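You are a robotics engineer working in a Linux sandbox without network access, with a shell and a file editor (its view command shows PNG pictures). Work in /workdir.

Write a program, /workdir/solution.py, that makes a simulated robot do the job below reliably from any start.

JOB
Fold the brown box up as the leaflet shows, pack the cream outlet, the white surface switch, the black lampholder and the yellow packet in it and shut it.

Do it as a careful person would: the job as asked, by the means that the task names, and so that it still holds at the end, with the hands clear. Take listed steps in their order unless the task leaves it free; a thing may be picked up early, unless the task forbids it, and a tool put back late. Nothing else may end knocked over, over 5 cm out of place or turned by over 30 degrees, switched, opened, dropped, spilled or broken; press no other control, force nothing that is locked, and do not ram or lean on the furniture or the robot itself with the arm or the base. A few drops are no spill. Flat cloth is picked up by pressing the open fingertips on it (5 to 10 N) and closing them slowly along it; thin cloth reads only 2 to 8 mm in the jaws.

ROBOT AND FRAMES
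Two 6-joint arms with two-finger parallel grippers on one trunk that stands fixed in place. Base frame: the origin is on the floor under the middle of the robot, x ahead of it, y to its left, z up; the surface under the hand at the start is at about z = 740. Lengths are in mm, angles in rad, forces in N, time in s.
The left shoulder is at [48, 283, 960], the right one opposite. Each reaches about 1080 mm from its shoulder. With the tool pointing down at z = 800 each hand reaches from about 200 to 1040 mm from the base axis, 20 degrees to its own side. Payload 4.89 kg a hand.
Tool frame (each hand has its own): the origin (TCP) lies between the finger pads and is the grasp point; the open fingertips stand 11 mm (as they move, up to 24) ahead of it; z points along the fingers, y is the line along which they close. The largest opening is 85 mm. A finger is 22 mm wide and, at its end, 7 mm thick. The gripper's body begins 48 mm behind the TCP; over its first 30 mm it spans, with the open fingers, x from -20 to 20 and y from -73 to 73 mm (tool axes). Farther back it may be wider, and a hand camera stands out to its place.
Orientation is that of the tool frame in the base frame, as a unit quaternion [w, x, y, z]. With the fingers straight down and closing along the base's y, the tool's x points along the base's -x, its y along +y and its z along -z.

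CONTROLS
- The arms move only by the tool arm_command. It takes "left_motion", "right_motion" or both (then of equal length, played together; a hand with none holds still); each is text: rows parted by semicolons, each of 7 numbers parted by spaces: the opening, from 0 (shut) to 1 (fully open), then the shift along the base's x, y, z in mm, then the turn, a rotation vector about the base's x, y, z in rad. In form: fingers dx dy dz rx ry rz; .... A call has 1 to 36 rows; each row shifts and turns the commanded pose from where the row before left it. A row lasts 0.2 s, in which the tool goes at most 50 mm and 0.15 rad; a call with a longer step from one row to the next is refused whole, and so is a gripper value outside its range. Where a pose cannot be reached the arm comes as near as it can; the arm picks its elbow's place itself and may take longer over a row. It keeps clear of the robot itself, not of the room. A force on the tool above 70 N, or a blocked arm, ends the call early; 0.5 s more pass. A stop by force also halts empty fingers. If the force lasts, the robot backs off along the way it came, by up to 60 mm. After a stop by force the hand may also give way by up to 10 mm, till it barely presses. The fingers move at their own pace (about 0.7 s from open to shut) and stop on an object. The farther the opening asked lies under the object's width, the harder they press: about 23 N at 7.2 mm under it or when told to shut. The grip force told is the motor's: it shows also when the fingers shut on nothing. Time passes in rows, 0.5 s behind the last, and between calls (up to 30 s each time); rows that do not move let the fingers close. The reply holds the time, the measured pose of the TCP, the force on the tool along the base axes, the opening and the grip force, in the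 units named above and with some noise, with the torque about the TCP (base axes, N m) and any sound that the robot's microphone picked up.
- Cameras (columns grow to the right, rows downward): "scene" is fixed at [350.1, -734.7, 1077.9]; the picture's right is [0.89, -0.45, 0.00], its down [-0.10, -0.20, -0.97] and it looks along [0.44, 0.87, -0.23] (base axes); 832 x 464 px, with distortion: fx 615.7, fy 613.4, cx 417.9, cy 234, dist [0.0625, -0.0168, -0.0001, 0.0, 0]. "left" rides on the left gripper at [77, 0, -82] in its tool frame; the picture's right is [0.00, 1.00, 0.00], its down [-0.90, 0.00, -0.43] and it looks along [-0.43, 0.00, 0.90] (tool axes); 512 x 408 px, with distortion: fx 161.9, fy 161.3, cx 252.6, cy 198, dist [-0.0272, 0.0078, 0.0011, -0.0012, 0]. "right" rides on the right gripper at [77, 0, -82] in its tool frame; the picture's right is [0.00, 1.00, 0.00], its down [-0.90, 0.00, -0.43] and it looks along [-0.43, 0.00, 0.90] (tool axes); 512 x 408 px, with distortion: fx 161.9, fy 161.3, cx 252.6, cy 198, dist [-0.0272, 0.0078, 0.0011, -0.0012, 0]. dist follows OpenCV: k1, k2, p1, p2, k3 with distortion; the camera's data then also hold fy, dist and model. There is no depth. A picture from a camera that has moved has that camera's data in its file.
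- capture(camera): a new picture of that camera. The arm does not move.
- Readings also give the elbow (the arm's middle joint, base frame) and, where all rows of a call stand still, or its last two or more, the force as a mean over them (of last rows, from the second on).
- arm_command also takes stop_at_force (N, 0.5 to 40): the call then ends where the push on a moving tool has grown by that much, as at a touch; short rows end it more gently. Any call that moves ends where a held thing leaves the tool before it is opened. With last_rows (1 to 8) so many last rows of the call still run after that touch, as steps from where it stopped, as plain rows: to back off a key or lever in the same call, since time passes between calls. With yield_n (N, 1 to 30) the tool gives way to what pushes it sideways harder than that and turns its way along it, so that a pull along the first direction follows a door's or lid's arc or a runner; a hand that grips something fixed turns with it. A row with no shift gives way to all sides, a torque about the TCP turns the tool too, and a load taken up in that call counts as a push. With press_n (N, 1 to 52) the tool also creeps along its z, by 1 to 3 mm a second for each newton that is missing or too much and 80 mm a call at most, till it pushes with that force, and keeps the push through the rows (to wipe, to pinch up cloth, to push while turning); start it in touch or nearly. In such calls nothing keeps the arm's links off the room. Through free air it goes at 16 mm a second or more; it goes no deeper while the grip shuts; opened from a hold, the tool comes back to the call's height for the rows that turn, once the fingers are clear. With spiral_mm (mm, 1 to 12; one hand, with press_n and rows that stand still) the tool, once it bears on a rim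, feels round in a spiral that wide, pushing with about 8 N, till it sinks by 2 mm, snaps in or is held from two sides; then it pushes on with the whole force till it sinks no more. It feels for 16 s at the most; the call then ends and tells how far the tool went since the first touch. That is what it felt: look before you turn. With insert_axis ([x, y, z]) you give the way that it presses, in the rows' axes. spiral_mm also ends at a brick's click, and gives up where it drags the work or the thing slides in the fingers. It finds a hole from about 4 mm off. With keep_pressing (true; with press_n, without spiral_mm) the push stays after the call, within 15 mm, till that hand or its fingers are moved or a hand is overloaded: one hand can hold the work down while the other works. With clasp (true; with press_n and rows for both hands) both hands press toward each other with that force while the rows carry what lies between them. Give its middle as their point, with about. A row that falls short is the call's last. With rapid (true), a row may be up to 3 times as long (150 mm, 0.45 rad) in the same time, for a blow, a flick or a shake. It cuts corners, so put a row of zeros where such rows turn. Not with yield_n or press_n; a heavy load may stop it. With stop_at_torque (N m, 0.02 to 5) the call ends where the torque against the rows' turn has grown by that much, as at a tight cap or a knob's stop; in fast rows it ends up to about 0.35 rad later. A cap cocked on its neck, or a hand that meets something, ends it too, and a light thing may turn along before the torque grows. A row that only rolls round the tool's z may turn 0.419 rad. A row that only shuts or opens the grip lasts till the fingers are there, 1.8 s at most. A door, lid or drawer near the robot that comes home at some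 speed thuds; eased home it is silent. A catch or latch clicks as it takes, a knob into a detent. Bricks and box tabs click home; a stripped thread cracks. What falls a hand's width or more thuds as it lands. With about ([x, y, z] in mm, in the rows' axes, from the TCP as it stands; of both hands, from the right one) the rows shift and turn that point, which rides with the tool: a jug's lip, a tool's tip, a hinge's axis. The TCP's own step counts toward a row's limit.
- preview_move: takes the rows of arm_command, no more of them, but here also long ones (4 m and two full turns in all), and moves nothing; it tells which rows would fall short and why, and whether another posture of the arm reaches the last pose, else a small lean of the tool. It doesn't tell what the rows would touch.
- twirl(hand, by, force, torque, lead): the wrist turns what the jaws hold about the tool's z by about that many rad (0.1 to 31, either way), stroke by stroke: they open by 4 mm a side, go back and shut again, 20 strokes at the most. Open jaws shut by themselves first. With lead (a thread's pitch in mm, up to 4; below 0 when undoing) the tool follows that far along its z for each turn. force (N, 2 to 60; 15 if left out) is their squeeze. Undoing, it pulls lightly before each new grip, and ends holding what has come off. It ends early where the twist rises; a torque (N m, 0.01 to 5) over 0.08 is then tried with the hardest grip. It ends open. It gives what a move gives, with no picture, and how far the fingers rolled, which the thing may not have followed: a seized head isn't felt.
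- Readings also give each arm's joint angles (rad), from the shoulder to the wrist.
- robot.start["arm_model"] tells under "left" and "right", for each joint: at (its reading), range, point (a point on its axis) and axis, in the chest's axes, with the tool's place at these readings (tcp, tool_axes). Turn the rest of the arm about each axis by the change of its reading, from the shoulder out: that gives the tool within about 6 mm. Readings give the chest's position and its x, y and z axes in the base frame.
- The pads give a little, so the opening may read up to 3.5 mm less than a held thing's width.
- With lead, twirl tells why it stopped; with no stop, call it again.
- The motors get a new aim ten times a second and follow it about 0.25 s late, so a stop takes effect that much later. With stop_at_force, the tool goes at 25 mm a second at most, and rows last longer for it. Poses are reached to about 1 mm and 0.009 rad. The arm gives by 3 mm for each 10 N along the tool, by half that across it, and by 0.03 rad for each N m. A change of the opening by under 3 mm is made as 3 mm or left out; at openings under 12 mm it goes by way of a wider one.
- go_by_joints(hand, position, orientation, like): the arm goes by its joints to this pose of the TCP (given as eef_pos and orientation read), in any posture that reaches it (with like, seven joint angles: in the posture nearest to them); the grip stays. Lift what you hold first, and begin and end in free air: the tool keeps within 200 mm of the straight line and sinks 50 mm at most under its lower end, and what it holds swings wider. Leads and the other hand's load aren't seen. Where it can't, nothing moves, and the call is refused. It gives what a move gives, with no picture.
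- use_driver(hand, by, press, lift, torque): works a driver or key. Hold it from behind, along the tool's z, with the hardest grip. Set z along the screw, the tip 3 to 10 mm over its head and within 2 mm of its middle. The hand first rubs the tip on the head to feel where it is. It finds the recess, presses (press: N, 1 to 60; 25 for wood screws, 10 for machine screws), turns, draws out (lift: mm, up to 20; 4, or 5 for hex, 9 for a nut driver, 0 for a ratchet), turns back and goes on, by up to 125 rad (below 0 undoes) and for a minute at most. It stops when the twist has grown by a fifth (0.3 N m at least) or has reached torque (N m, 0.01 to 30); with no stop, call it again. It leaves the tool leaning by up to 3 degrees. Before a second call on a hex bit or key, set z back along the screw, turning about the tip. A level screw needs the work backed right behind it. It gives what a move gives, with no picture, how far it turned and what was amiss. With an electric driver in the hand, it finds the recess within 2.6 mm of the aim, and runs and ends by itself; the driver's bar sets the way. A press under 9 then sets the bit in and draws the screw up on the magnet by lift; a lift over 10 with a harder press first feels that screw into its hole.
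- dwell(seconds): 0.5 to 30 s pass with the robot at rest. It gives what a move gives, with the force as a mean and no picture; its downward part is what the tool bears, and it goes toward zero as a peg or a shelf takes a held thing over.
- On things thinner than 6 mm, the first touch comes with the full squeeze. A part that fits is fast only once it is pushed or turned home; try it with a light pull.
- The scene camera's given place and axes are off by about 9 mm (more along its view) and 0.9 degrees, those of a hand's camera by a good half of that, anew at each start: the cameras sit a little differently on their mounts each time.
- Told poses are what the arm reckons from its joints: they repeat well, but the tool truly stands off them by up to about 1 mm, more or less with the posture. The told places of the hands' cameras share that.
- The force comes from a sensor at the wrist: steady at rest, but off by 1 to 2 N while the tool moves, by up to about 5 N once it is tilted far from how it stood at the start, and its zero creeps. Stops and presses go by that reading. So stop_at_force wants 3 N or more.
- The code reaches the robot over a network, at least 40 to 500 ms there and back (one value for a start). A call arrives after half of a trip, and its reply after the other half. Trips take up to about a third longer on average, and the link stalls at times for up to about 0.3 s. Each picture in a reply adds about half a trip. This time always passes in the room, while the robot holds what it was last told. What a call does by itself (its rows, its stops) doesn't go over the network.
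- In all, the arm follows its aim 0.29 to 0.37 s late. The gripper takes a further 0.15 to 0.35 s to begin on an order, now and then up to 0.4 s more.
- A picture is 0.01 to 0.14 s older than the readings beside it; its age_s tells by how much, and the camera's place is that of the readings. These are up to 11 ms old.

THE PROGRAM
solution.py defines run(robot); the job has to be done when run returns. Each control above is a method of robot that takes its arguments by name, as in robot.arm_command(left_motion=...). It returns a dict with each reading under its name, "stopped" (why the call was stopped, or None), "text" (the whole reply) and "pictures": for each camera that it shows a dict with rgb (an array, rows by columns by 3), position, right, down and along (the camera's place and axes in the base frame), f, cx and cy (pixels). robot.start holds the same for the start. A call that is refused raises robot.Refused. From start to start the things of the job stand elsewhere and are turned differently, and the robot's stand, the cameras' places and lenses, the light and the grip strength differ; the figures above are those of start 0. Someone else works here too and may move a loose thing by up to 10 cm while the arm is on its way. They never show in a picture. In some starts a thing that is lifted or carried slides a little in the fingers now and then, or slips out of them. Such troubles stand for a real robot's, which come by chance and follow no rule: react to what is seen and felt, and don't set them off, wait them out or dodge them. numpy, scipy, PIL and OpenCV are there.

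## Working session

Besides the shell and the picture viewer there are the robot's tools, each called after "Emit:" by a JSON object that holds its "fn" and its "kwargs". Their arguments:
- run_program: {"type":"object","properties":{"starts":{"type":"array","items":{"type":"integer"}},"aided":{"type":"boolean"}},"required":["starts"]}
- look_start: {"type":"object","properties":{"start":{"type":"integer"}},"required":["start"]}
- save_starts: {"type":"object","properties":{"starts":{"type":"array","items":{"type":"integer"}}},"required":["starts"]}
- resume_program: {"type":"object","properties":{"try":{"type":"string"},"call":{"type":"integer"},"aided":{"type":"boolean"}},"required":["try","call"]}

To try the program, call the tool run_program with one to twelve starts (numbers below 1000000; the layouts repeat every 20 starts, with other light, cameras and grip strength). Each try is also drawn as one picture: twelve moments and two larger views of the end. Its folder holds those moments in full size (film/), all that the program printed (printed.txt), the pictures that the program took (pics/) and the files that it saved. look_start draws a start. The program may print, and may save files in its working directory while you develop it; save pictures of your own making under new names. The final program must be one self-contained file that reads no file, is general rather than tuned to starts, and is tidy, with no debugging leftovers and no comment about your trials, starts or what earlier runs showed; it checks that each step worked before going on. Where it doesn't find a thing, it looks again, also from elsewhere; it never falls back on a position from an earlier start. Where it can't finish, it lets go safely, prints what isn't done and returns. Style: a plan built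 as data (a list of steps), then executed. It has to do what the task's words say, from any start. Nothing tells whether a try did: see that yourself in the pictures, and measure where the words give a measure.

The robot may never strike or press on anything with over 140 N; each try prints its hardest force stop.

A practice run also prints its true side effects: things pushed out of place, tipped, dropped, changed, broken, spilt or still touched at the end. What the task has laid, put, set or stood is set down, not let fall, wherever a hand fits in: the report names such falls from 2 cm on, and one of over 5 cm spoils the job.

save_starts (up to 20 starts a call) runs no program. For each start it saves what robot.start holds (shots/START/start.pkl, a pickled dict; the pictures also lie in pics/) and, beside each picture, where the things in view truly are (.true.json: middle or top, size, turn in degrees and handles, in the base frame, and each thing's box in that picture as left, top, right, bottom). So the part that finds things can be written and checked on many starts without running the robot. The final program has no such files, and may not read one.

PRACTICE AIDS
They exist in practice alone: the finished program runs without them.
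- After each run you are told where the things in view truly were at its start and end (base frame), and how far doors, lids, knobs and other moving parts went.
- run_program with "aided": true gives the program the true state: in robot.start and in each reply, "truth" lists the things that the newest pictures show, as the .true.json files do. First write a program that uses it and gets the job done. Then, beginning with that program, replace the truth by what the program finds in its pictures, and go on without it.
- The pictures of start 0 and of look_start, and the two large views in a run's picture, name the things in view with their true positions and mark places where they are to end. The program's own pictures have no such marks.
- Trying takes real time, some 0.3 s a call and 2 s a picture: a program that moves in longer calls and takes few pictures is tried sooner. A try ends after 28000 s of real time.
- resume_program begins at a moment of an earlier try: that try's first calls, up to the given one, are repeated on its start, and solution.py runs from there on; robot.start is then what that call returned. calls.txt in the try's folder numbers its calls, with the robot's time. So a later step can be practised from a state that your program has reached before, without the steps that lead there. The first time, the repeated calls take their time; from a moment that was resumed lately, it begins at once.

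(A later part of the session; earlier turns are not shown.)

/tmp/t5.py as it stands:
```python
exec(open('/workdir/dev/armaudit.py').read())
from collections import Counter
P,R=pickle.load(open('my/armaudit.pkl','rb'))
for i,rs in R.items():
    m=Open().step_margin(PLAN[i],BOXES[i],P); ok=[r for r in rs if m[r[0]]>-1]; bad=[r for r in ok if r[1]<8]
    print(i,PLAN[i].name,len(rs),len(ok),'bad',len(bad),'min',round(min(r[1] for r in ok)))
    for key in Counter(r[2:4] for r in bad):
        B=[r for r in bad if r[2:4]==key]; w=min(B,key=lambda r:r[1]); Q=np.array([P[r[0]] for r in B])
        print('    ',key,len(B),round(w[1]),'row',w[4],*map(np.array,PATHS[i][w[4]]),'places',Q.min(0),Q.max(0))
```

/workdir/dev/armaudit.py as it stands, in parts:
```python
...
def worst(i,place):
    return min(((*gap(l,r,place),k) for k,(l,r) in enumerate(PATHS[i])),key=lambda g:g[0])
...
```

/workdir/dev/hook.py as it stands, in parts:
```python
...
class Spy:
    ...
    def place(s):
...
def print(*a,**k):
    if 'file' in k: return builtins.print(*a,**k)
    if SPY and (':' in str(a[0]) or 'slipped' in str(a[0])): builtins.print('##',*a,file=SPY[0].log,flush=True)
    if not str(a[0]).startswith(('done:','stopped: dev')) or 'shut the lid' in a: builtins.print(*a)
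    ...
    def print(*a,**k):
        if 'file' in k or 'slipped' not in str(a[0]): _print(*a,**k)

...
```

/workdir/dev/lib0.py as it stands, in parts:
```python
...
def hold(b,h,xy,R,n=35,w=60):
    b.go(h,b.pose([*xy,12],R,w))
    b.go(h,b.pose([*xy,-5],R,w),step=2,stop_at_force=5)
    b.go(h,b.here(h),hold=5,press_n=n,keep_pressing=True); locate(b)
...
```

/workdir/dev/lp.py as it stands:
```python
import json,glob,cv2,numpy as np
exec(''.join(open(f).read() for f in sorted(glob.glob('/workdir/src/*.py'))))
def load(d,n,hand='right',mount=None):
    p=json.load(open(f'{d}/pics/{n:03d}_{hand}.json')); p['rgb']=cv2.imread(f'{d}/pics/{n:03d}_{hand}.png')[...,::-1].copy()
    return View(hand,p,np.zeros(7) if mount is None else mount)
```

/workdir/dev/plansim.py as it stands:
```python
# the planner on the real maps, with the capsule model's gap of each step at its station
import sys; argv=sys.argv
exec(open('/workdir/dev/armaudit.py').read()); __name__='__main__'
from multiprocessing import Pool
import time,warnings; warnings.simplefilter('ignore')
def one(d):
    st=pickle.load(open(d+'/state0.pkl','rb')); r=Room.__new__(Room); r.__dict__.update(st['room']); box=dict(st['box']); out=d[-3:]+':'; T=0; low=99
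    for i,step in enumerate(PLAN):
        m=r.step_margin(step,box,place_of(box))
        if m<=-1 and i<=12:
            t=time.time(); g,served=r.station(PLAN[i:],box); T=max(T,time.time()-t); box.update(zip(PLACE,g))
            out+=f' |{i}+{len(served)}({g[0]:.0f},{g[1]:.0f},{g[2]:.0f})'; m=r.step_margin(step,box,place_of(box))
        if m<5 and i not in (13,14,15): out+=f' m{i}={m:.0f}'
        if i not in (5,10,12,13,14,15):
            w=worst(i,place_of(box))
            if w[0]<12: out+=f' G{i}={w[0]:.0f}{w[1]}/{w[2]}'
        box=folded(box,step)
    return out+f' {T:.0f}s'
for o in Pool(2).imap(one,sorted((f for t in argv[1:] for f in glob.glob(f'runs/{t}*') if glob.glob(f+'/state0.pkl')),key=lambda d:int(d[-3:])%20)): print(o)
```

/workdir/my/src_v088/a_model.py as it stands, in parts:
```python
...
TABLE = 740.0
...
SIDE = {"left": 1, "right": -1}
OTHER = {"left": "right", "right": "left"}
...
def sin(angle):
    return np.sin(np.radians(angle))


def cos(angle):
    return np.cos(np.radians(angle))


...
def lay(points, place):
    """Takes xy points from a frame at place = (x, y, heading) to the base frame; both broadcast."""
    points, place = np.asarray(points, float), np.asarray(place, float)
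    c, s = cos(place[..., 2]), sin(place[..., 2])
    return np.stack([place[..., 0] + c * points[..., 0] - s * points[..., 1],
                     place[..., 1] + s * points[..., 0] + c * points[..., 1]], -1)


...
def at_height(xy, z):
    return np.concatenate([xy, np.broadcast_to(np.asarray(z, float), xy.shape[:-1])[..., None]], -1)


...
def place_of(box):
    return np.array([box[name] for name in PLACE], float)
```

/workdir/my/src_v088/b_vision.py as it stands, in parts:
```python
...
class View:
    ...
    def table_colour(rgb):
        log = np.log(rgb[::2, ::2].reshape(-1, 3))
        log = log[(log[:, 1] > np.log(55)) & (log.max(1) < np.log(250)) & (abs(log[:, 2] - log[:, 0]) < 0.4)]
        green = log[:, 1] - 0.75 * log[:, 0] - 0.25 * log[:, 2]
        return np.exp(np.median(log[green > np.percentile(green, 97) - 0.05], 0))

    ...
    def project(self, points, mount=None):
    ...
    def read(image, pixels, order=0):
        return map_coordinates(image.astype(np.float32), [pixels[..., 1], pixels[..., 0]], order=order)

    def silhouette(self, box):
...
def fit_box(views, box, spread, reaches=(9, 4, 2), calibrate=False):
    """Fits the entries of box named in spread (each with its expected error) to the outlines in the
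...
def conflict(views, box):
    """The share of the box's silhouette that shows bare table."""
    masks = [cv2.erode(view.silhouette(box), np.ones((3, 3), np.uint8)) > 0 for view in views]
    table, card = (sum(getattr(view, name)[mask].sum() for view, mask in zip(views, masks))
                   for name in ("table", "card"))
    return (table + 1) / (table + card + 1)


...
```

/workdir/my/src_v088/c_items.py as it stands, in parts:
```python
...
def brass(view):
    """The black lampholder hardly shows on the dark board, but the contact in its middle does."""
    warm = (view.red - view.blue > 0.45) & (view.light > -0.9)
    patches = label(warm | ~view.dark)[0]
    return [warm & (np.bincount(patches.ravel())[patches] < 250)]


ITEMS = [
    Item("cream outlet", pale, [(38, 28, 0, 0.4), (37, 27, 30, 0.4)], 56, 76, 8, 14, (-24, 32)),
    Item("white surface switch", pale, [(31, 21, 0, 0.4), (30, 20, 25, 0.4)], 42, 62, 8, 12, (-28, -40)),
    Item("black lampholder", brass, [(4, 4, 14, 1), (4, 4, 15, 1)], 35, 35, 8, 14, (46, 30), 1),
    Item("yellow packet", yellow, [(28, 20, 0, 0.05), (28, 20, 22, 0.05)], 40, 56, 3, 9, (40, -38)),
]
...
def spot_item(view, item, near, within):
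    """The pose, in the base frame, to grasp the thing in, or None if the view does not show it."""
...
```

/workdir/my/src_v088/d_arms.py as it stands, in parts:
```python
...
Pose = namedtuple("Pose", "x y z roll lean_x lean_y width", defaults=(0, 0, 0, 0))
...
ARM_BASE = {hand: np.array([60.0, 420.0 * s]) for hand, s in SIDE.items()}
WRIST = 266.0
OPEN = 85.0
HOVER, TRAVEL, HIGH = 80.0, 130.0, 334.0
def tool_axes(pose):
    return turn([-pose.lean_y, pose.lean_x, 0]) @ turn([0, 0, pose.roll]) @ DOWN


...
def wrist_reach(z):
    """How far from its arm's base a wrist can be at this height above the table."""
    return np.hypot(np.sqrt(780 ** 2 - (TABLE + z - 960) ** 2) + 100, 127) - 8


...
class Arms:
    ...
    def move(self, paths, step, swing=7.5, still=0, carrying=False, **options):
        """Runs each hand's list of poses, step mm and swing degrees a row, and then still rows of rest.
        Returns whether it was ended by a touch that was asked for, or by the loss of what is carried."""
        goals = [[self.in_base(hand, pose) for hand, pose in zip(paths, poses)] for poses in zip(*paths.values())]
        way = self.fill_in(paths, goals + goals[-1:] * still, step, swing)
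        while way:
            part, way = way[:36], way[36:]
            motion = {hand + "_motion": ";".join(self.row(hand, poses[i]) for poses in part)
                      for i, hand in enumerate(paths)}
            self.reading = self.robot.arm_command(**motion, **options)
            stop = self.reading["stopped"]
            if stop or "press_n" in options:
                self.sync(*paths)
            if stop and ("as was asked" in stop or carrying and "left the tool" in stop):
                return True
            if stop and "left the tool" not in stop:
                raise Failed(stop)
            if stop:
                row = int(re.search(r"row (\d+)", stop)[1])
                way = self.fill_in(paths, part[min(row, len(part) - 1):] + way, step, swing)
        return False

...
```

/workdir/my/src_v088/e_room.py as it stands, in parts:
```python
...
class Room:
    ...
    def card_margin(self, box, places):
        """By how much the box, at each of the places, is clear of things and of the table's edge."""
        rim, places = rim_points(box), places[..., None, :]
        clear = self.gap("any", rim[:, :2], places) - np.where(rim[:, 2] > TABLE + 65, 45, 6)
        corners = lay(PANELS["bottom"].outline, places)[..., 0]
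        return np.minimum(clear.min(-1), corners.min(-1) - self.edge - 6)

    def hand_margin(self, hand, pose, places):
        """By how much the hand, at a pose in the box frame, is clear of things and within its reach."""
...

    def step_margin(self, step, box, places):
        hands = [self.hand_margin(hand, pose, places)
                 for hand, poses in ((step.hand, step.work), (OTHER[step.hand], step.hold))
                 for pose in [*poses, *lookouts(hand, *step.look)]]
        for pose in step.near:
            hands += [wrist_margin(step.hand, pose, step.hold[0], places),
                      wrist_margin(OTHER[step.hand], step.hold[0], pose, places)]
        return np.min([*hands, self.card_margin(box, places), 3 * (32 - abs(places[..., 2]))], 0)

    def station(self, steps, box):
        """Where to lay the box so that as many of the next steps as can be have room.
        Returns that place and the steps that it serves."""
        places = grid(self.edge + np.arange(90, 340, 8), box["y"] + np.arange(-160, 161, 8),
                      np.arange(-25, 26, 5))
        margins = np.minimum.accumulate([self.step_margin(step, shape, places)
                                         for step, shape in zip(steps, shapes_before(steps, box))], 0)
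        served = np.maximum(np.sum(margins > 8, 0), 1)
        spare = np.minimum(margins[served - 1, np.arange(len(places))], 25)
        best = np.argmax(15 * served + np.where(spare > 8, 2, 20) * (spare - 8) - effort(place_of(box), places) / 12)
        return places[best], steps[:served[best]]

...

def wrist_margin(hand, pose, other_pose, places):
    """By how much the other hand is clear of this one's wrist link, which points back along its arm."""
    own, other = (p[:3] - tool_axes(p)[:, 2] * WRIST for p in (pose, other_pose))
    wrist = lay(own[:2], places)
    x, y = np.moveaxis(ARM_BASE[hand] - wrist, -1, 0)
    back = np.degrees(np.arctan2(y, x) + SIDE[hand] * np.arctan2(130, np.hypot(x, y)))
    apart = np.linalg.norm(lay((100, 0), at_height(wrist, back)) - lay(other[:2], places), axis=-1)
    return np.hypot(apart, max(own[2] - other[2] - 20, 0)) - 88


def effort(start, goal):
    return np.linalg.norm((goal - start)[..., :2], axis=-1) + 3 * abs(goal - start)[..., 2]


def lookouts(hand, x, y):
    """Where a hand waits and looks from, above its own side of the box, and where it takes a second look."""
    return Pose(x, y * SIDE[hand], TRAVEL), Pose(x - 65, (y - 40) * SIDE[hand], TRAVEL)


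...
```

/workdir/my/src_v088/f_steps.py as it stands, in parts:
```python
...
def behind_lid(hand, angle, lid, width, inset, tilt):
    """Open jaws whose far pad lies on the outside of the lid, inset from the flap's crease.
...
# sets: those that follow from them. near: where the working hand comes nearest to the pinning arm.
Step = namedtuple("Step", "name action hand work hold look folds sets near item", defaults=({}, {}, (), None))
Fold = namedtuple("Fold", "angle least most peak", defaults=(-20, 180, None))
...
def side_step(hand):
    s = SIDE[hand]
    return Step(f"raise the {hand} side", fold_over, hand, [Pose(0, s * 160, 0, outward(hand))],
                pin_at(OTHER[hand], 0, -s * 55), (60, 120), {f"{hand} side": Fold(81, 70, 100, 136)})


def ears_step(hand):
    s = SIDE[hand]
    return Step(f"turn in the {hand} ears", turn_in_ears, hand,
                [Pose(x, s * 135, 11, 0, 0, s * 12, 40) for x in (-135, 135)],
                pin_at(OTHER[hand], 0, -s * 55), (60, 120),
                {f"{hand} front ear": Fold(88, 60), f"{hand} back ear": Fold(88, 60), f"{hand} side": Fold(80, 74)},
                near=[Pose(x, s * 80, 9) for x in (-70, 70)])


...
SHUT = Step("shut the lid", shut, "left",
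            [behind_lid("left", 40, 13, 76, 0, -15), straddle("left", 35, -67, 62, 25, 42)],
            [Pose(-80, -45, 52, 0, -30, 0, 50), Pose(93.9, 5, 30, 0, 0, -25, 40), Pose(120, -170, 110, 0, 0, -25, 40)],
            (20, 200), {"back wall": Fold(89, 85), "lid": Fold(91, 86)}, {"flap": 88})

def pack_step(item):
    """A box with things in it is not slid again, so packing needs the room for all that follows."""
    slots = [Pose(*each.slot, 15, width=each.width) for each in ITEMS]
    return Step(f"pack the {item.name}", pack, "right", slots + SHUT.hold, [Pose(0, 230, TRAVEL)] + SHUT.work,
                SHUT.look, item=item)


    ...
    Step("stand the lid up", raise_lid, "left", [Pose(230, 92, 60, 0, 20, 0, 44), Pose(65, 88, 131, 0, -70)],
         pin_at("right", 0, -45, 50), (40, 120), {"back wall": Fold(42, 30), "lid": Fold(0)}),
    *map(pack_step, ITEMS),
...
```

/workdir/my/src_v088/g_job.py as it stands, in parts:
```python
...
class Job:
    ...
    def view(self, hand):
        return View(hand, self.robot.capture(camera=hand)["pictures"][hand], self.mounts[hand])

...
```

```bash
cd /workdir && python - <<'E'
import re
def sub(f,a,b):
    s=open(f).read(); assert s.count(a)==1,(f,a,s.count(a)); open(f,'w').write(s.replace(a,b))
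f='src/e_room.py'
s=open(f).read()
old=s[s.index('def wrist_margin'):s.index('def effort')]
sub(f,old,'''def arm_line(hand, pose, places):
    """The corners of an arm's middle line, from its shoulder to its flange, with the box at each of the places."""
    wrist, flange = (at_height(lay(point[:2], places), point[2])
                     for point in pose[:3] - np.outer([WRIST, WRIST - 100], tool_axes(pose)[:, 2]))
    shoulder = at_height(ARM_BASE[hand], SHOULDER)
    x, y, _ = np.moveaxis(wrist - shoulder, -1, 0)
    bearing = np.arctan2(y, x) - SIDE[hand] * np.arctan2(np.hypot(x, y), 130)
    inward = np.stack([np.cos(bearing), np.sin(bearing), 0 * bearing], -1)
    link = SIDE[hand] * np.cross(flange - wrist, inward)
    bend = wrist + 100 * link / np.linalg.norm(link, axis=-1, keepdims=True)
    out = bend - 127 * inward - shoulder
    slack = np.maximum(408 ** 2 / np.sum(out ** 2, -1, keepdims=True) - 0.25, 0)
    elbow = shoulder + 0.53 * out + SIDE[hand] * np.cross(inward, out) * np.sqrt(slack)
    return np.array([shoulder + 138 * inward, elbow + 138 * inward, elbow, shoulder + out, bend, wrist, flange])


def arms_margin(poses, places):
    """By how much each arm's wrist is clear of the other arm's links, with the hands at these poses."""
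    lines, margins = [arm_line(hand, pose, places) for hand, pose in poses.items()], []
    for line, other in (lines, lines[::-1]):
        points = np.concatenate([other[-3:], (other[-3:-1] + other[-2:]) / 2])
        for start, link, radius in zip(line, np.diff(line, axis=0), (50, 55, 40, 40, 40, 40)):
            share = np.sum((points - start) * link, -1, keepdims=True) / np.sum(link ** 2, -1, keepdims=True)
            margins.append(np.linalg.norm(points - start - np.clip(share, 0, 1) * link, axis=-1).min(0) - radius - 47)
    return np.min(margins, 0)


''')
old=s[s.index('    def step_margin'):s.index('    def station')]
sub(f,old,'''    def step_margin(self, step, box, places):
        worker, holder, pin = step.hand, OTHER[step.hand], step.hold[0]
        margins = [self.hand_margin(hand, pose, places) for hand, poses in ((worker, step.work), (holder, step.hold))
                   for pose in [*poses, *lookouts(hand, *step.look)]]
        margins += [arms_margin({worker: pose, holder: pin}, places) for pose in [*step.work, *step.near]]
        margins.append(arms_margin({worker: lookouts(worker, *step.look)[0], holder: pin._replace(z=TRAVEL)}, places))
        margins += [self.step_margin(later, box, places) for later in step.then]
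        return np.min([*margins, self.card_margin(box, places), 3 * (32 - abs(places[..., 2]))], 0)

''')
f='src/d_arms.py'
sub(f,'WRIST = 266.0\n','SHOULDER, WRIST = 220.0, 266.0\n')
sub(f,'(TABLE + z - 960) ** 2','(z - SHOULDER) ** 2')
f='src/f_steps.py'
sub(f,'''Step = namedtuple("Step", "name action hand work hold look folds sets near item", defaults=({}, {}, (), None))''',
'''# then: later steps that need room at the same place.
Step = namedtuple("Step", "name action hand work hold look folds sets near then item", defaults=({}, {}, (), (), None))''')
sub(f,'''{f"{hand} side": Fold(81, 70, 100, 136)})''','''{f"{hand} side": Fold(81, 70, 100, 136)},
                near=[Pose(0, s * 78, 27)])''')
sub(f,'near=[Pose(x, s * 80, 9) for x in (-70, 70)]','near=[Pose(x, s * 84, 9) for x in (-100, -56, 56, 100)]')
sub(f,'''    """A box with things in it is not slid again, so packing needs the room for all that follows."""''','''    """A box with things in it is not slid again, so packing needs the room for all that follows."""''')
sub(f,'''    return Step(f"pack the {item.name}", pack, "right", slots + SHUT.hold, [Pose(0, 230, TRAVEL)] + SHUT.work,
                SHUT.look, item=item)''','''    return Step(f"pack the {item.name}", pack, "right", slots, [Pose(0, 230, TRAVEL)], SHUT.look,
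                then=[SHUT], item=item)''')
sub(f,'''{"back wall": Fold(42, 30), "lid": Fold(0)}),''','''{"back wall": Fold(42, 30), "lid": Fold(0)},
         near=[Pose(178, 88, 90, 0, -15), Pose(153, 88, 111, 0, -30)]),''')
E
python /tmp/t5.py; OMP_NUM_THREADS=1 python dev/plansim.py 088 089 078_start418 079_start436 069_start336
```

```text
0 raise the right side 268 266 bad 0 min 10
1 raise the left side 244 242 bad 1 min 7
     ('w2', 'w3') 1 7 row 66 [  0.  78.  27. -90.   0.   0.   0.] [  0. -55.   3.  90.   0.   0.  60.] places [540. 400. -30.] [540. 400. -30.]
2 turn in the left ears 192 182 bad 12 min -4
     ('w2', 'w3') 12 -4 row 74 [100.  84.   9.   0.   0.   0.  50.] [  0. -55.   3.  90.   0.   0.  60.] places [400. 260. -30.] [680. 400. -10.]
3 turn in the right ears 217 207 bad 13 min -4
     ('upper', 'cam') 1 4 row 28 [  0.  55.   3. -90.   0.   0.  60.] [-135. -135.  130.    0.    0.  -12.   40.] places [400. 400.   0.] [400. 400.   0.]
     ('w2', 'w3') 12 -4 row 43 [  0.  55.   3. -90.   0.   0.  60.] [-100.  -84.    9.    0.    0.    0.   50.] places [470. 260. -30.] [750. 400. -10.]
4 raise the front wall 165 100 bad 6 min 5
     ('w3', 'w2') 6 5 row 76 [-56.  18.  65.   0.   0.   0.   0.] [ 45. -30.   3. 135.   0.   0.  30.] places [470. -20.   0.] [680. 330.  20.]
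5 roll in the inner wall 143 83 bad 0 min 21
6 raise the back wall 157 150 bad 8 min -11
     ('w2', 'w3') 8 -11 row 147 [ 40. 150. 130.   0.   0.   0.   0.] [-40. -15. 130.   0.   0.   0.  40.] places [400. 330. -30.] [540. 400. -10.]
7 lay the lid down 229 229 bad 32 min -11
     ('w2', 'w3') 32 -11 row 59 [ 40. 150. 130.   0.   0.   0.   0.] [-40. -15. 130.   0.   0.   0.  40.] places [400. 190. -30.] [750. 400.   0.]
8 fold the flap 114 70 bad 4 min 2
     ('w2', 'w3') 4 2 row 77 [282.  35.  29.   0.   0.   0.   0.] [165. -45.   3.  90.   0.   0.  60.] places [400. -20. -30.] [540. 190. -10.]
9 fold the left wing 145 145 bad 0 min 15
10 fold the right wing 171 171 bad 0 min 28
11 stand the lid up 115 113 bad 11 min -11
     ('w2', 'w3') 11 -11 row 49 [167.  88. 101.   0. -22.   0.   0.] [  0. -45.   3.  90.   0.   0.  50.] places [470. 260. -30.] [610. 400. -10.]
12 pack the cream outlet 103 76 bad 0 min 83
16 shut the lid 127 83 bad 0 min 14
500: |2+4(613,245,-15) |6+2(597,157,15) |8+1(581,205,5) m8=4 |9+1(573,197,0) m10=1 m12=2 m16=2 17s
501: |0+6(509,70,0) |6+11(421,14,15) 19s
441: |0+4(457,95,-10) |4+2(513,119,-15) |6+11(425,15,15) 18s
502: |0+6(561,175,-15) |6+4(553,103,15) |10+7(553,143,20) 19s
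503: |2+4(621,248,-10) |6+2(597,160,15) |8+9(581,168,5) 18s
504: |4+2(521,138,-5) |6+5(393,90,10) |11+6(425,74,10) 14s
505: m4=4 |5+5(489,190,10) m10=-1 m11=0 13s
506: m0=0 |3+3(577,270,-20) |6+4(441,190,10) |10+2(465,190,25) |12+5(465,230,25) 15s
507: m0=1 m1=1 |2+2(497,223,-5) m4=-0 |5+1(553,215,0) |6+11(449,151,15) 17s
508: m0=0 m1=0 |2+15(525,107,0) 16s
509: |0+6(565,175,-15) |6+11(541,87,10) 19s
510: |4+2(613,257,-15) |6+1(605,153,15) |7+1(613,193,15) |8+2(581,161,5) |10+7(589,177,10) 14s
511: |0+6(581,236,-5) |6+11(541,188,10) 17s
512: m0=4 m1=4 m2=4 m3=4 m4=4 G4=11w3/w2 m5=4 |6+11(497,36,10) 13s
513: |2+6(541,228,10) |9+3(541,244,-5) |12+5(541,228,10) 17s
514: m0=4 m1=4 m2=4 m3=4 |4+1(429,123,-5) |5+1(469,123,0) |6+5(397,91,10) |11+6(421,83,10) 14s
515: m0=2 m1=2 m2=2 |3+3(705,152,-20) |6+4(601,56,15) |10+7(593,56,10) 15s
516: |2+2(465,298,-10) |4+1(553,274,-5) |5+1(569,250,0) |6+4(393,242,10) m10=4 |11+1(505,330,-20) G11=2w2/w3 |12+5(457,226,10) 16s
436: |2+2(465,298,-10) |4+1(553,274,-5) |5+1(553,242,5) |6+4(393,242,10) m10=3 |11+1(529,306,-15) |12+5(457,226,10) 16s
336: |2+2(485,290,-5) |4+1(549,274,-5) |5+1(581,274,0) |6+4(397,242,10) m10=3 |11+1(541,242,0) |12+5(461,226,10) 17s
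517: |3+8(489,184,10) m11=4 15s
418: m0=0 m1=0 m2=0 m3=0 |4+2(533,171,-5) |6+11(493,139,10) 12s
519: |0+6(565,187,-15) |6+11(541,131,10) 18s
```

```bash
cd /workdir && python - <<'E'
def sub(f,a,b):
    s=open(f).read(); assert s.count(a)==1,(f,a,s.count(a)); open(f,'w').write(s.replace(a,b))
f='src/e_room.py'
s=open(f).read()
old=s[s.index('def arm_line'):s.index('def effort')]
sub(f,old,'''def arm_line(hand, pose, places):
    """The corners of an arm's middle line, from its shoulder to its flange, with the box at each of the places."""
    cap, wrist, flange = (at_height(lay(point[:2], places), point[2])
                          for point in pose[:3] - np.outer([WRIST + 20, WRIST, WRIST - 100], tool_axes(pose)[:, 2]))
    shoulder = at_height(ARM_BASE[hand], SHOULDER)
    x, y, _ = np.moveaxis(wrist - shoulder, -1, 0)
    bearing = np.arctan2(y, x) - SIDE[hand] * np.arctan2(np.hypot(x, y), 130)
    inward = np.stack([np.cos(bearing), np.sin(bearing), 0 * bearing], -1)
    back = SIDE[hand] * np.cross(flange - wrist, inward)
    back /= np.linalg.norm(back, axis=-1, keepdims=True)
    out = wrist + 100 * back - 127 * inward - shoulder
    slack = np.maximum(408 ** 2 / np.sum(out ** 2, -1, keepdims=True) - 0.25, 0)
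    elbow = shoulder + 0.53 * out + SIDE[hand] * np.cross(inward, out) * np.sqrt(slack)
    return np.array([shoulder + 138 * inward, elbow + 138 * inward, elbow, shoulder + out,
                     wrist + 120 * back, wrist, cap, flange])


def arms_margin(poses, places):
    """By how much each arm's wrist is clear of the other arm's links, with the hands at these poses."""
    lines, margins = [arm_line(hand, pose, places) for hand, pose in poses.items()], []
    for line, other in (lines, lines[::-1]):
        for start, link, radius in zip(line, np.diff(line, axis=0), (50, 55, 40, 40, 40, 40, 40)):
            points = other[-4:] - start
            share = np.sum(points * link, -1, keepdims=True) / np.sum(link ** 2, -1, keepdims=True)
            margins.append(np.linalg.norm(points - np.clip(share, 0, 1) * link, axis=-1).min(0) - radius - 47)
    return np.min(margins, 0)


''')
E
python /tmp/t5.py; cat > /tmp/t6.py <<'E'
exec(open('/workdir/dev/armaudit.py').read())
for p in [(547,247,-14),(566,175,-15),(543,279,-12),(583,219,-2),(592,226,-9),(532,272,-10),(598,72,6),(593,202,4),(610,101,9)]:
    p=np.array(p,float)
    print(p,[round(arms_margin({'left':behind_lid("left",a,10,76,0,-15),'right':SHUT.hold[0]},p)) for a in (33,38,43)],round(arms_margin({'left':SHUT.work[1],'right':SHUT.hold[0]},p)),round(arms_margin({'left':SHUT.work[1],'right':SHUT.hold[1]},p)),worst(16,p))
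E
python /tmp/t6.py; for s in 502 506 501; do tail -62 runs/08[89]_start$s/calls.txt | awk 'NR>1{printf "%.1f%s ",$2-t,substr($4,1,1)} {t=$2}'; echo; done
```

```text
0 raise the right side 268 267 bad 1 min 4
     ('w2', 'w3') 1 4 row 66 [  0.  55.   3. -90.   0.   0.  60.] [  0. -78.  27.  90.   0.   0.   0.] places [470. 400. -30.] [470. 400. -30.]
1 raise the left side 244 242 bad 1 min 7
     ('w2', 'w3') 1 7 row 66 [  0.  78.  27. -90.   0.   0.   0.] [  0. -55.   3.  90.   0.   0.  60.] places [540. 400. -30.] [540. 400. -30.]
2 turn in the left ears 192 170 bad 0 min 10
3 turn in the right ears 217 194 bad 0 min 8
4 raise the front wall 165 114 bad 20 min -3
     ('w3', 'w2') 20 -3 row 76 [-56.  18.  65.   0.   0.   0.   0.] [ 45. -30.   3. 135.   0.   0.  30.] places [400. -20.   0.] [750. 330.  30.]
5 roll in the inner wall 143 96 bad 0 min 13
6 raise the back wall 157 143 bad 1 min 6
     ('elbow', 'w2') 1 6 row 43 [340.  30.  -5.   0.   0.   0.   0.] [-40. -15.   3.   0.   0.   0.  40.] places [540. 120. -30.] [540. 120. -30.]
7 lay the lid down 229 206 bad 9 min 7
     ('w2', 'w3') 9 7 row 25 [101.  55.  98.   0.   0.   0.   0.] [-40. -15.   3.   0.   0.   0.  40.] places [400. 190. -30.] [680. 400.   0.]
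8 fold the flap 114 69 bad 3 min 7
     ('w2', 'w3') 3 7 row 77 [282.  35.  29.   0.   0.   0.   0.] [165. -45.   3.  90.   0.   0.  60.] places [400. -20. -30.] [540. 120. -10.]
9 fold the left wing 145 145 bad 0 min 15
10 fold the right wing 171 171 bad 0 min 28
11 stand the lid up 115 103 bad 1 min 5
     ('w2', 'w3') 1 5 row 48 [174.  88.  94.   0. -18.   0.   0.] [  0. -45.   3.  90.   0.   0.  50.] places [540. 400. -10.] [540. 400. -10.]
12 pack the cream outlet 103 76 bad 0 min 83
16 shut the lid 127 83 bad 0 min 14
[547. 247. -14.] [24, 34, 43] -27 151 (np.float64(33.634484331639115), 'link', 'cam', 122)
[566. 175. -15.] [21, 32, 44] -15 151 (np.float64(33.63448433163916), 'link', 'cam', 122)
[543. 279. -12.] [25, 34, 43] -30 151 (np.float64(33.63448433163924), 'link', 'cam', 122)
[583. 219.  -2.] [49, 59, 69] -4 150 (np.float64(33.63448433163916), 'link', 'cam', 122)
[592. 226.  -9.] [19, 31, 44] -14 151 (np.float64(33.63448433163916), 'link', 'cam', 122)
[532. 272. -10.] [24, 32, 41] -25 151 (np.float64(33.63448433163916), 'link', 'cam', 122)
[598.  72.   6.] [145, 153, 161] 8 116 (np.float64(33.634484331639115), 'link', 'cam', 122)
[593. 202.   4.] [82, 90, 99] 5 137 (np.float64(33.63448433163916), 'link', 'cam', 122)
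[610. 101.   9.] [149, 156, 164] 8 114 (np.float64(33.63448433163924), 'link', 'cam', 122)
2.2a 1.8a 3.6a 0.1c 0.3c 1.9a 3.2a 2.3a 2.2a 1.4a 1.3a 0.2c 0.2c 0.9c 1.6a 3.8a 1.4a 1.2a 3.0a 2.3a 2.0a 3.3a 1.6a 0.1c 0.3c 2.0a 2.0a 8.1a 1.0a 4.0a 1.6a 1.6a 1.6a 1.0a 1.0a 2.0a 2.2a 1.4a 1.6a 2.0a 10.5a 1.2a 2.0a 10.6d 2.8a 1.6a 1.4a 2.6a 3.4a 1.8a 3.8a 1.2a 1.2a 2.0a 0.2c 0.2c 1.6a 0.2c 0.2c 5.2a 1.5a 
1.7a 3.5a 2.3a 1.7a 4.0a 0.2c 0.4c 2.1a 3.3a 2.5a 2.3a 1.5a 1.6a 0.3c 0.4c 1.0c 1.7a 3.9a 1.6a 1.3a 3.1a 2.5a 2.1a 2.7a 2.5a 0.3c 0.4c 2.9a 7.9a 3.3a 1.7a 1.7a 1.7a 1.1a 1.1a 2.1a 2.5a 1.5a 1.6a 2.1a 10.1a 1.5a 2.1a 10.7d 2.9a 1.9a 1.6a 2.8a 3.5a 2.7a 3.7a 1.3a 1.3a 2.3a 0.2c 0.4c 1.6a 0.3c 0.4c 5.6a 1.7a 
2.1a 1.5a 3.1a 0.1c 0.2c 1.7a 3.1a 2.6a 2.1a 1.3a 1.3a 0.1c 0.2c 0.8c 1.4a 3.7a 1.3a 1.2a 2.8a 2.3a 1.9a 2.3a 1.5a 0.1c 0.2c 2.1a 2.0a 7.9a 0.9a 3.1a 1.5a 1.5a 1.5a 0.8a 0.9a 1.9a 2.1a 1.3a 1.5a 1.9a 10.1a 1.2a 1.9a 10.6d 2.8a 1.5a 2.1a 2.5a 3.3a 1.7a 3.8a 1.0a 1.2a 1.9a 0.1c 0.1c 1.4a 0.1c 0.2c 6.2a 1.5a 
```

```bash
cd /workdir && python - <<'E'
def sub(f,a,b):
    s=open(f).read(); assert s.count(a)==1,(f,a,s.count(a)); open(f,'w').write(s.replace(a,b))
f='src/e_room.py'
sub(f,'''        for start, link, radius in zip(line, np.diff(line, axis=0), (50, 55, 40, 40, 40, 40, 40)):
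            points = other[-4:] - start
''','''        wrist = np.concatenate([np.linspace(other[-4], other[-3], 4), other[-2:]])
        for start, link, radius in zip(line, np.diff(line, axis=0), (50, 55, 40, 40, 40, 40, 40)):
            points = wrist - start
''')
sub(f,'- radius - 47)','- radius - 48)')
sub(f,'for pose in [*step.work, *step.near]]','for pose in [step.work[0], *step.near]]')
E
python /tmp/t5.py; OMP_NUM_THREADS=1 python dev/plansim.py 088 089 078_start418 079_start436 069_start336 078_start416 079_start328
```

```text
0 raise the right side 268 267 bad 1 min 4
     ('w2', 'w3') 1 4 row 66 [  0.  55.   3. -90.   0.   0.  60.] [  0. -78.  27.  90.   0.   0.   0.] places [470. 400. -30.] [470. 400. -30.]
1 raise the left side 244 241 bad 0 min 9
2 turn in the left ears 192 170 bad 0 min 10
3 turn in the right ears 217 194 bad 0 min 8
4 raise the front wall 165 97 bad 3 min 7
     ('w3', 'w2') 3 7 row 76 [-56.  18.  65.   0.   0.   0.   0.] [ 45. -30.   3. 135.   0.   0.  30.] places [470. 190.  10.] [610. 330.  20.]
5 roll in the inner wall 143 80 bad 0 min 24
6 raise the back wall 157 142 bad 0 min 9
7 lay the lid down 229 197 bad 0 min 8
8 fold the flap 114 67 bad 1 min 8
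     ('w2', 'w3') 1 8 row 77 [282.  35.  29.   0.   0.   0.   0.] [165. -45.   3.  90.   0.   0.  60.] places [540. 120. -10.] [540. 120. -10.]
9 fold the left wing 145 145 bad 0 min 15
10 fold the right wing 171 171 bad 0 min 28
11 stand the lid up 115 102 bad 0 min 12
12 pack the cream outlet 103 95 bad 0 min 53
16 shut the lid 127 112 bad 3 min -27
     ('upper', 'w3') 2 -27 row 37 [207. 130. 205. -90.  15.   0.  76.] [-80. -45.  52.   0. -30.   0.  50.] places [610. 190. -30.] [610. 190. -20.]
     ('upper', 'w2') 1 1 row 37 [207. 130. 205. -90.  15.   0.  76.] [-80. -45.  52.   0. -30.   0.  50.] places [610. 260. -30.] [610. 260. -30.]
500: |2+4(621,253,-10) |6+2(597,157,15) |8+1(581,205,5) m8=4 |9+1(573,197,0) m10=1 14s
501: |0+6(509,70,0) |6+11(421,14,15) 16s
441: |0+4(457,95,-10) |4+2(513,119,-15) |6+11(425,15,15) 16s
502: |0+6(561,175,-15) |6+4(553,103,15) |10+7(545,167,-5) 15s
503: |2+4(613,256,-10) |6+2(597,160,15) |8+9(581,168,5) 15s
504: |4+2(537,154,-10) |6+5(393,90,10) |11+6(441,34,20) 12s
505: m4=4 |5+5(489,190,10) m10=-1 m11=0 11s
506: m0=0 |3+3(465,158,5) |6+4(441,182,10) |10+2(465,190,25) |12+5(465,190,5) 14s
507: m0=1 m1=1 |2+2(497,223,-5) m4=-0 |5+1(569,231,-5) |6+11(449,151,15) 14s
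508: m0=0 m1=0 |2+15(525,107,0) 14s
328: m0=2 m1=2 |2+4(565,187,-15) |6+11(565,43,15) 14s
509: |0+6(565,175,-15) |6+11(541,87,10) 16s
510: |4+2(613,257,-15) |6+1(605,153,15) |7+1(613,193,15) |8+2(581,161,5) |10+7(589,201,5) 12s
511: |0+6(573,212,-10) |6+11(549,156,15) 16s
512: m0=4 m1=4 m2=4 m3=4 m4=4 G4=11w3/w2 m5=4 |6+11(489,36,10) 11s
513: |2+4(581,252,-5) |6+2(565,180,20) |8+1(541,212,10) |9+8(541,244,-5) 14s
514: m0=4 m1=4 m2=4 m3=4 |4+1(429,123,-5) |5+1(469,123,0) |6+5(397,91,10) |11+6(437,43,20) 12s
515: m0=2 m1=2 m2=2 |3+3(705,168,-20) |6+4(601,56,15) |10+7(593,80,5) 13s
516: |2+2(481,282,-5) |4+1(553,274,-5) |5+1(569,250,0) |6+2(393,234,10) m8=4 m10=3 |11+1(529,218,5) |12+5(489,242,0) 14s
436: |2+2(481,282,-5) |4+1(553,274,-5) |5+1(553,242,5) |6+2(409,218,15) m8=1 m9=1 |10+1(393,282,0) |11+1(537,282,-10) 14s
336: |2+2(485,290,-5) |4+1(549,274,-5) |5+1(581,274,0) |6+4(405,226,15) |10+1(389,274,0) |11+1(541,242,0) |12+5(493,242,0) 14s
416: |2+2(481,281,-5) |4+1(553,273,-5) |5+1(569,249,0) |6+2(409,217,15) m8=1 m9=0 |10+1(393,281,0) |11+1(537,281,-10) 14s
517: |3+8(489,192,10) m11=-1 13s
418: m0=0 m1=0 m2=0 m3=0 |4+2(533,171,-5) |6+11(493,131,10) 12s
519: |0+6(565,187,-15) |6+11(541,131,10) 16s
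```

```bash
cd /workdir; python - <<'E'
def sub(f,a,b):
    s=open(f).read(); assert s.count(a)==1,(f,a,s.count(a)); open(f,'w').write(s.replace(a,b))
sub('src/f_steps.py','''"lid": Fold(91, 86)}, {"flap": 88})''','''"lid": Fold(91, 86)}, {"flap": 88},
            near=[Pose(207, 130, 205, -90, 15)])''')
sub('src/d_arms.py','''            stop = self.reading["stopped"]
''','''            stop = "an arm would meet the robot" if "would meet" in self.reading["text"] else self.reading["stopped"]
''')
sub('src/c_items.py','''    """The black lampholder hardly shows on the dark board, but the contact in its middle does."""
''','''    """The black lampholder hardly shows on the dark board, but the contact in its middle does.
    Where that glints it looks larger, so its brightest part is tried as well."""
''')
sub('src/c_items.py','''    return [warm & (np.bincount(patches.ravel())[patches] < 250)]
''','''    spots = warm & (np.bincount(patches.ravel())[patches] < 250)
    return [spots, spots & (view.light > cv2.dilate(view.light, np.ones((9, 9))) - 0.6)]
''')
E
grep -rh "would meet" runs/*/trace.txt runs/*/printed.txt | grep -o "would meet[a-z' ]*" | sort | uniq -c
cat > /tmp/t7.py <<'E'
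import pickle
exec(open('/workdir/dev/lp.py').read())
np.set_printoptions(precision=2,suppress=True)
d='runs/089_start504'; st=pickle.load(open(d+'/state14.pkl','rb')); M=st['mounts']
box=st['box']|dict(x=439,y=40,heading=17.6)|{'back wall':37.7,'lid':10}
for l,r in ((590,591),(599,600),(616,617),(624,625),(627,628),(662,663)):
    V=[load(d,l,'left',M['left']),load(d,r,'right',M['right'])]
    spread={n:4 for n in box}|{"x":8,"y":8,"heading":3}
    f,e,c=fit_box(V,box,spread); print(l,place_of(f),place_of(e),c,[conflict([v],f) for v in V],conflict(V,f))
for n in (605,607,610,625,629,645,648,667,705,743,780):
    v=load(d,n,'right',M['right']); warm=(v.red-v.blue>0.45)&(v.light>-0.9); patches=label(warm|~v.dark)[0]
    g=spot_item(v,ITEMS[2],(439,40),400); c=v.project(np.array([g.x,g.y,740+g.z])).round().astype(int)
    print(n,np.array(g[:3]),(patches==patches[c[1],c[0]]).sum())
E
python /tmp/t7.py; grep -n -A14 "^def conflict" src/b_vision.py; python /tmp/t2.py | grep "black\|yellow"
```

```text
    102 would meet the other arm
      2 would meet the robot's body
590 [439.5   42.07  17.53] [0.37 0.39 0.11] 281 [np.float64(3.344146072300438e-05), np.float64(0.002788886550199958)] 0.0010837116100273995
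599 [439.68  42.11  17.46] [0.28 0.3  0.1 ] 293 [np.float64(3.477535123104743e-05), np.float64(0.0030125018828136767)] 0.001446366907125165
616 [433.96  39.56  17.34] [0.43 0.39 0.09] 257 [np.float64(0.000481590123024386), np.float64(0.01157229481595354)] 0.007922383604110454
624 [439.65  41.35  17.36] [0.66 0.43 0.1 ] 235 [np.float64(0.00023182492581602375), np.float64(0.04836547542881516)] 0.036450987811450127
627 [435.18  39.85  17.38] [0.41 0.35 0.08] 416 [np.float64(6.280618012812461e-05), np.float64(0.0005644011406844106)] 0.00038318039729756984
662 [439.46  41.44  17.4 ] [0.65 0.41 0.1 ] 243 [np.float64(9.063307200797571e-05), np.float64(0.047945101722388014)] 0.0359450039169382
605 [ 487.46 -159.84   24.  ] 85
607 [ 488.13 -158.62   24.  ] 88
610 [ 487.34 -158.94   24.  ] 91
625 [474.29  85.06  16.02] 107
629 [473.92  84.44  16.02] 72
645 [473.23  83.64  15.8 ] 66
648 [474.6   84.53  16.02] 109
667 [472.9   84.76  16.02] 75
705 [472.76  85.16  16.02] 73
743 [473.38  85.56  16.02] 73
780 [473.63  84.39  16.02] 77
176:def conflict(views, box):
177-    """The share of the box's silhouette that shows bare table."""
178-    masks = [cv2.erode(view.silhouette(box), np.ones((3, 3), np.uint8)) > 0 for view in views]
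179-    table, card = (sum(getattr(view, name)[mask].sum() for view, mask in zip(views, masks))
180-                   for name in ("table", "card"))
181-    return (table + 1) / (table + card + 1)
182-
183-
184-def find_board(views):
185-    """The place of the dark board that the things lie on."""
186-    points = grid(np.arange(-110, 111, 10), np.arange(-125, 126, 10))
187-    beyond = np.max(abs(points) - BOARD, 1)
188-    pattern = [at_height(points[(beyond > low) & (beyond < high)], TABLE + BOARD_TOP)
189-               for low, high in ((-20, -2), (2, 20))]
190-    return search(views, pattern, lambda view: 1.0 * view.dark - view.table - view.card,
black  far 45 45 misfit [0.16 0.31 0.6  0.82] size [0.38 0.6  0.85] high 45
black  close 45 43 misfit [0.06 0.22 0.29 0.46] size [0.42 0.59 0.74] high 0
black  slot 42 42 misfit [0.09 0.19 0.32 0.52] size [0.48 0.56 0.73] high 0
yellow far 44 44 misfit [0.58 1.13 1.63 1.8 ] size [1.06 1.19 1.34] high 44
yellow close 47 46 misfit [0.51 0.85 1.12 1.19] size [1.16 1.22 1.41] high 0
yellow slot 44 42 misfit [0.59 0.99 1.14 1.26] size [1.04 1.1  1.15] high 0
```

```bash
cd /workdir && cat > /tmp/t8.py <<'E'
exec(open('/workdir/dev/lp.py').read())
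def classes(v):
    im=np.zeros((*v.size,3),np.uint8); im[v.bare]=(90,60,160); im[v.table]=(0,140,0); im[v.card]=(220,150,60); im[v.dark]=(60,60,60); return im
S=[load('runs/089_start504',n) for n in (600,625,628)]
for v in S:
    c=v.table_colour(cv2.GaussianBlur(v.picture["rgb"].astype(np.float32), (0, 0), 0.7) + 4); print(c,c/c[1])
cv2.imwrite('my/a.png',np.vstack([np.hstack([v.picture['rgb'] for v in S]),np.hstack([classes(v) for v in S])])[...,::-1])
E
python /tmp/t8.py
```

```text
[ 99.109726 108.49641   94.62954 ] [0.913484   1.         0.87219054]
[101.76375  111.688576  97.69039 ] [0.91113836 1.         0.8746677 ]
[100.24865  109.736595  95.85801 ] [0.91353893 1.         0.8735282 ]
```

View /workdir/my/a.png

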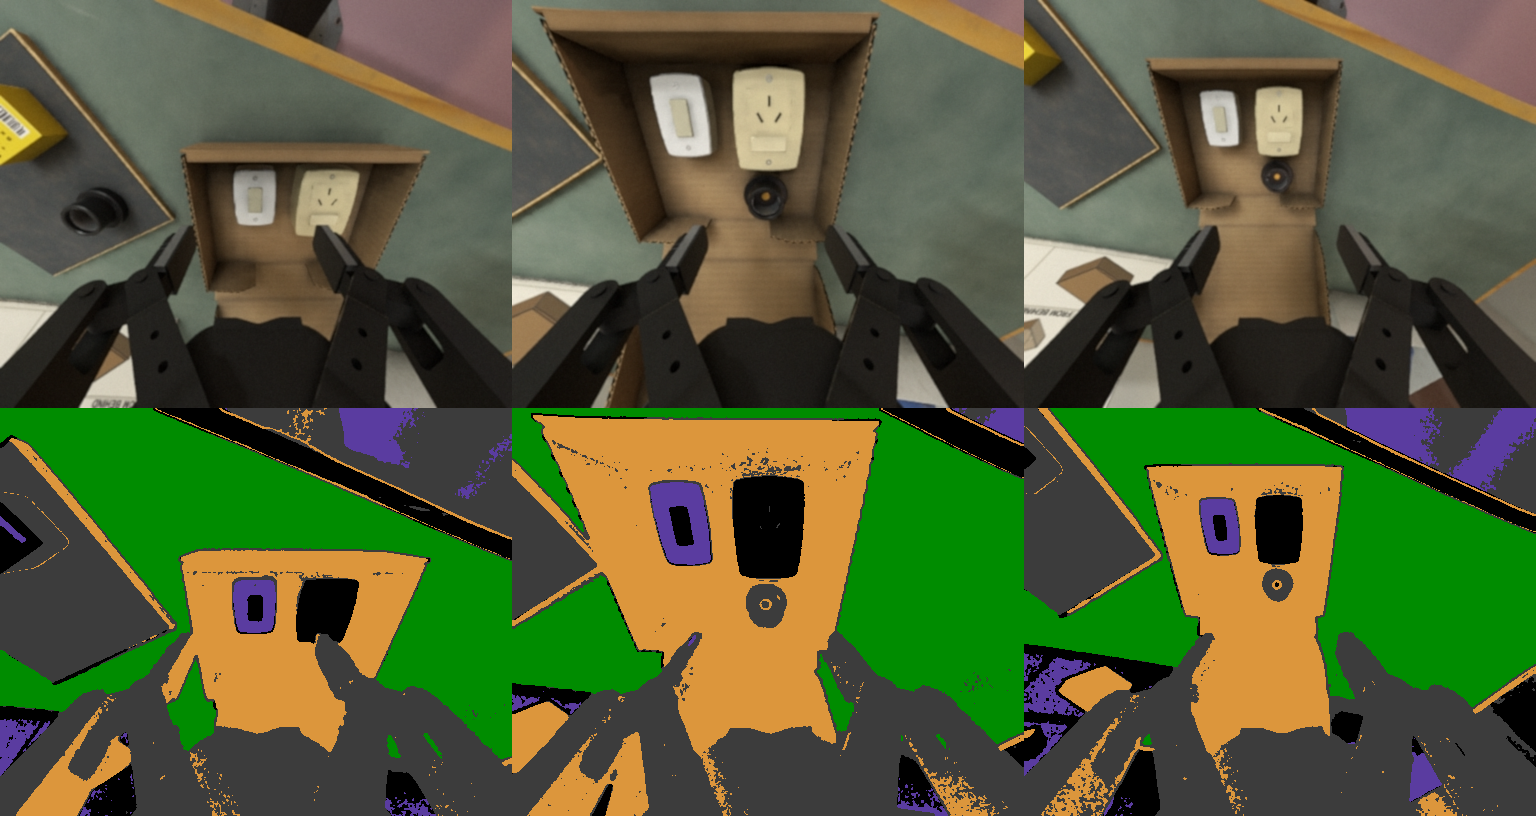

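```bash
cd /workdir && cat > /tmp/t9.py <<'E'
import pickle
exec(open('/workdir/dev/lp.py').read())
d='runs/089_start504'; st=pickle.load(open(d+'/state14.pkl','rb')); M=st['mounts']
box=st['box']|dict(x=439,y=40,heading=17.6)|{'back wall':37.7,'lid':10}
t=[]
for l,r in ((616,617),(624,625)):
    V=[load(d,l,'left',M['left']),load(d,r,'right',M['right'])]
    spread={n:4 for n in box}|{"x":8,"y":8,"heading":3}
    f,e,c=fit_box(V,box,spread); print({k:round(v) for k,v in f.items()})
    for v in V:
        im=v.picture['rgb'].copy(); m=v.silhouette(f)>0; im[m&v.table]=(255,0,0); im[cv2.Canny(np.uint8(m)*255,50,100)>0]=(0,255,255); t.append(im)
cv2.imwrite('my/a.png',np.hstack(t[1:])[...,::-1])
E
python /tmp/t9.py
```

```text
{'x': 434, 'y': 40, 'heading': 17, 'right side': 90, 'left side': 90, 'left front ear': 91, 'left back ear': 88, 'right front ear': 99, 'right back ear': 84, 'front wall': 99, 'wall top': 73, 'inner wall': 90, 'back wall': 36, 'lid': 10, 'flap': 68, 'left wing': 93, 'right wing': 95}
{'x': 440, 'y': 41, 'heading': 17, 'right side': 90, 'left side': 89, 'left front ear': 88, 'left back ear': 86, 'right front ear': 88, 'right back ear': 85, 'front wall': 87, 'wall top': 81, 'inner wall': 90, 'back wall': 38, 'lid': 12, 'flap': 68, 'left wing': 94, 'right wing': 93}
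```

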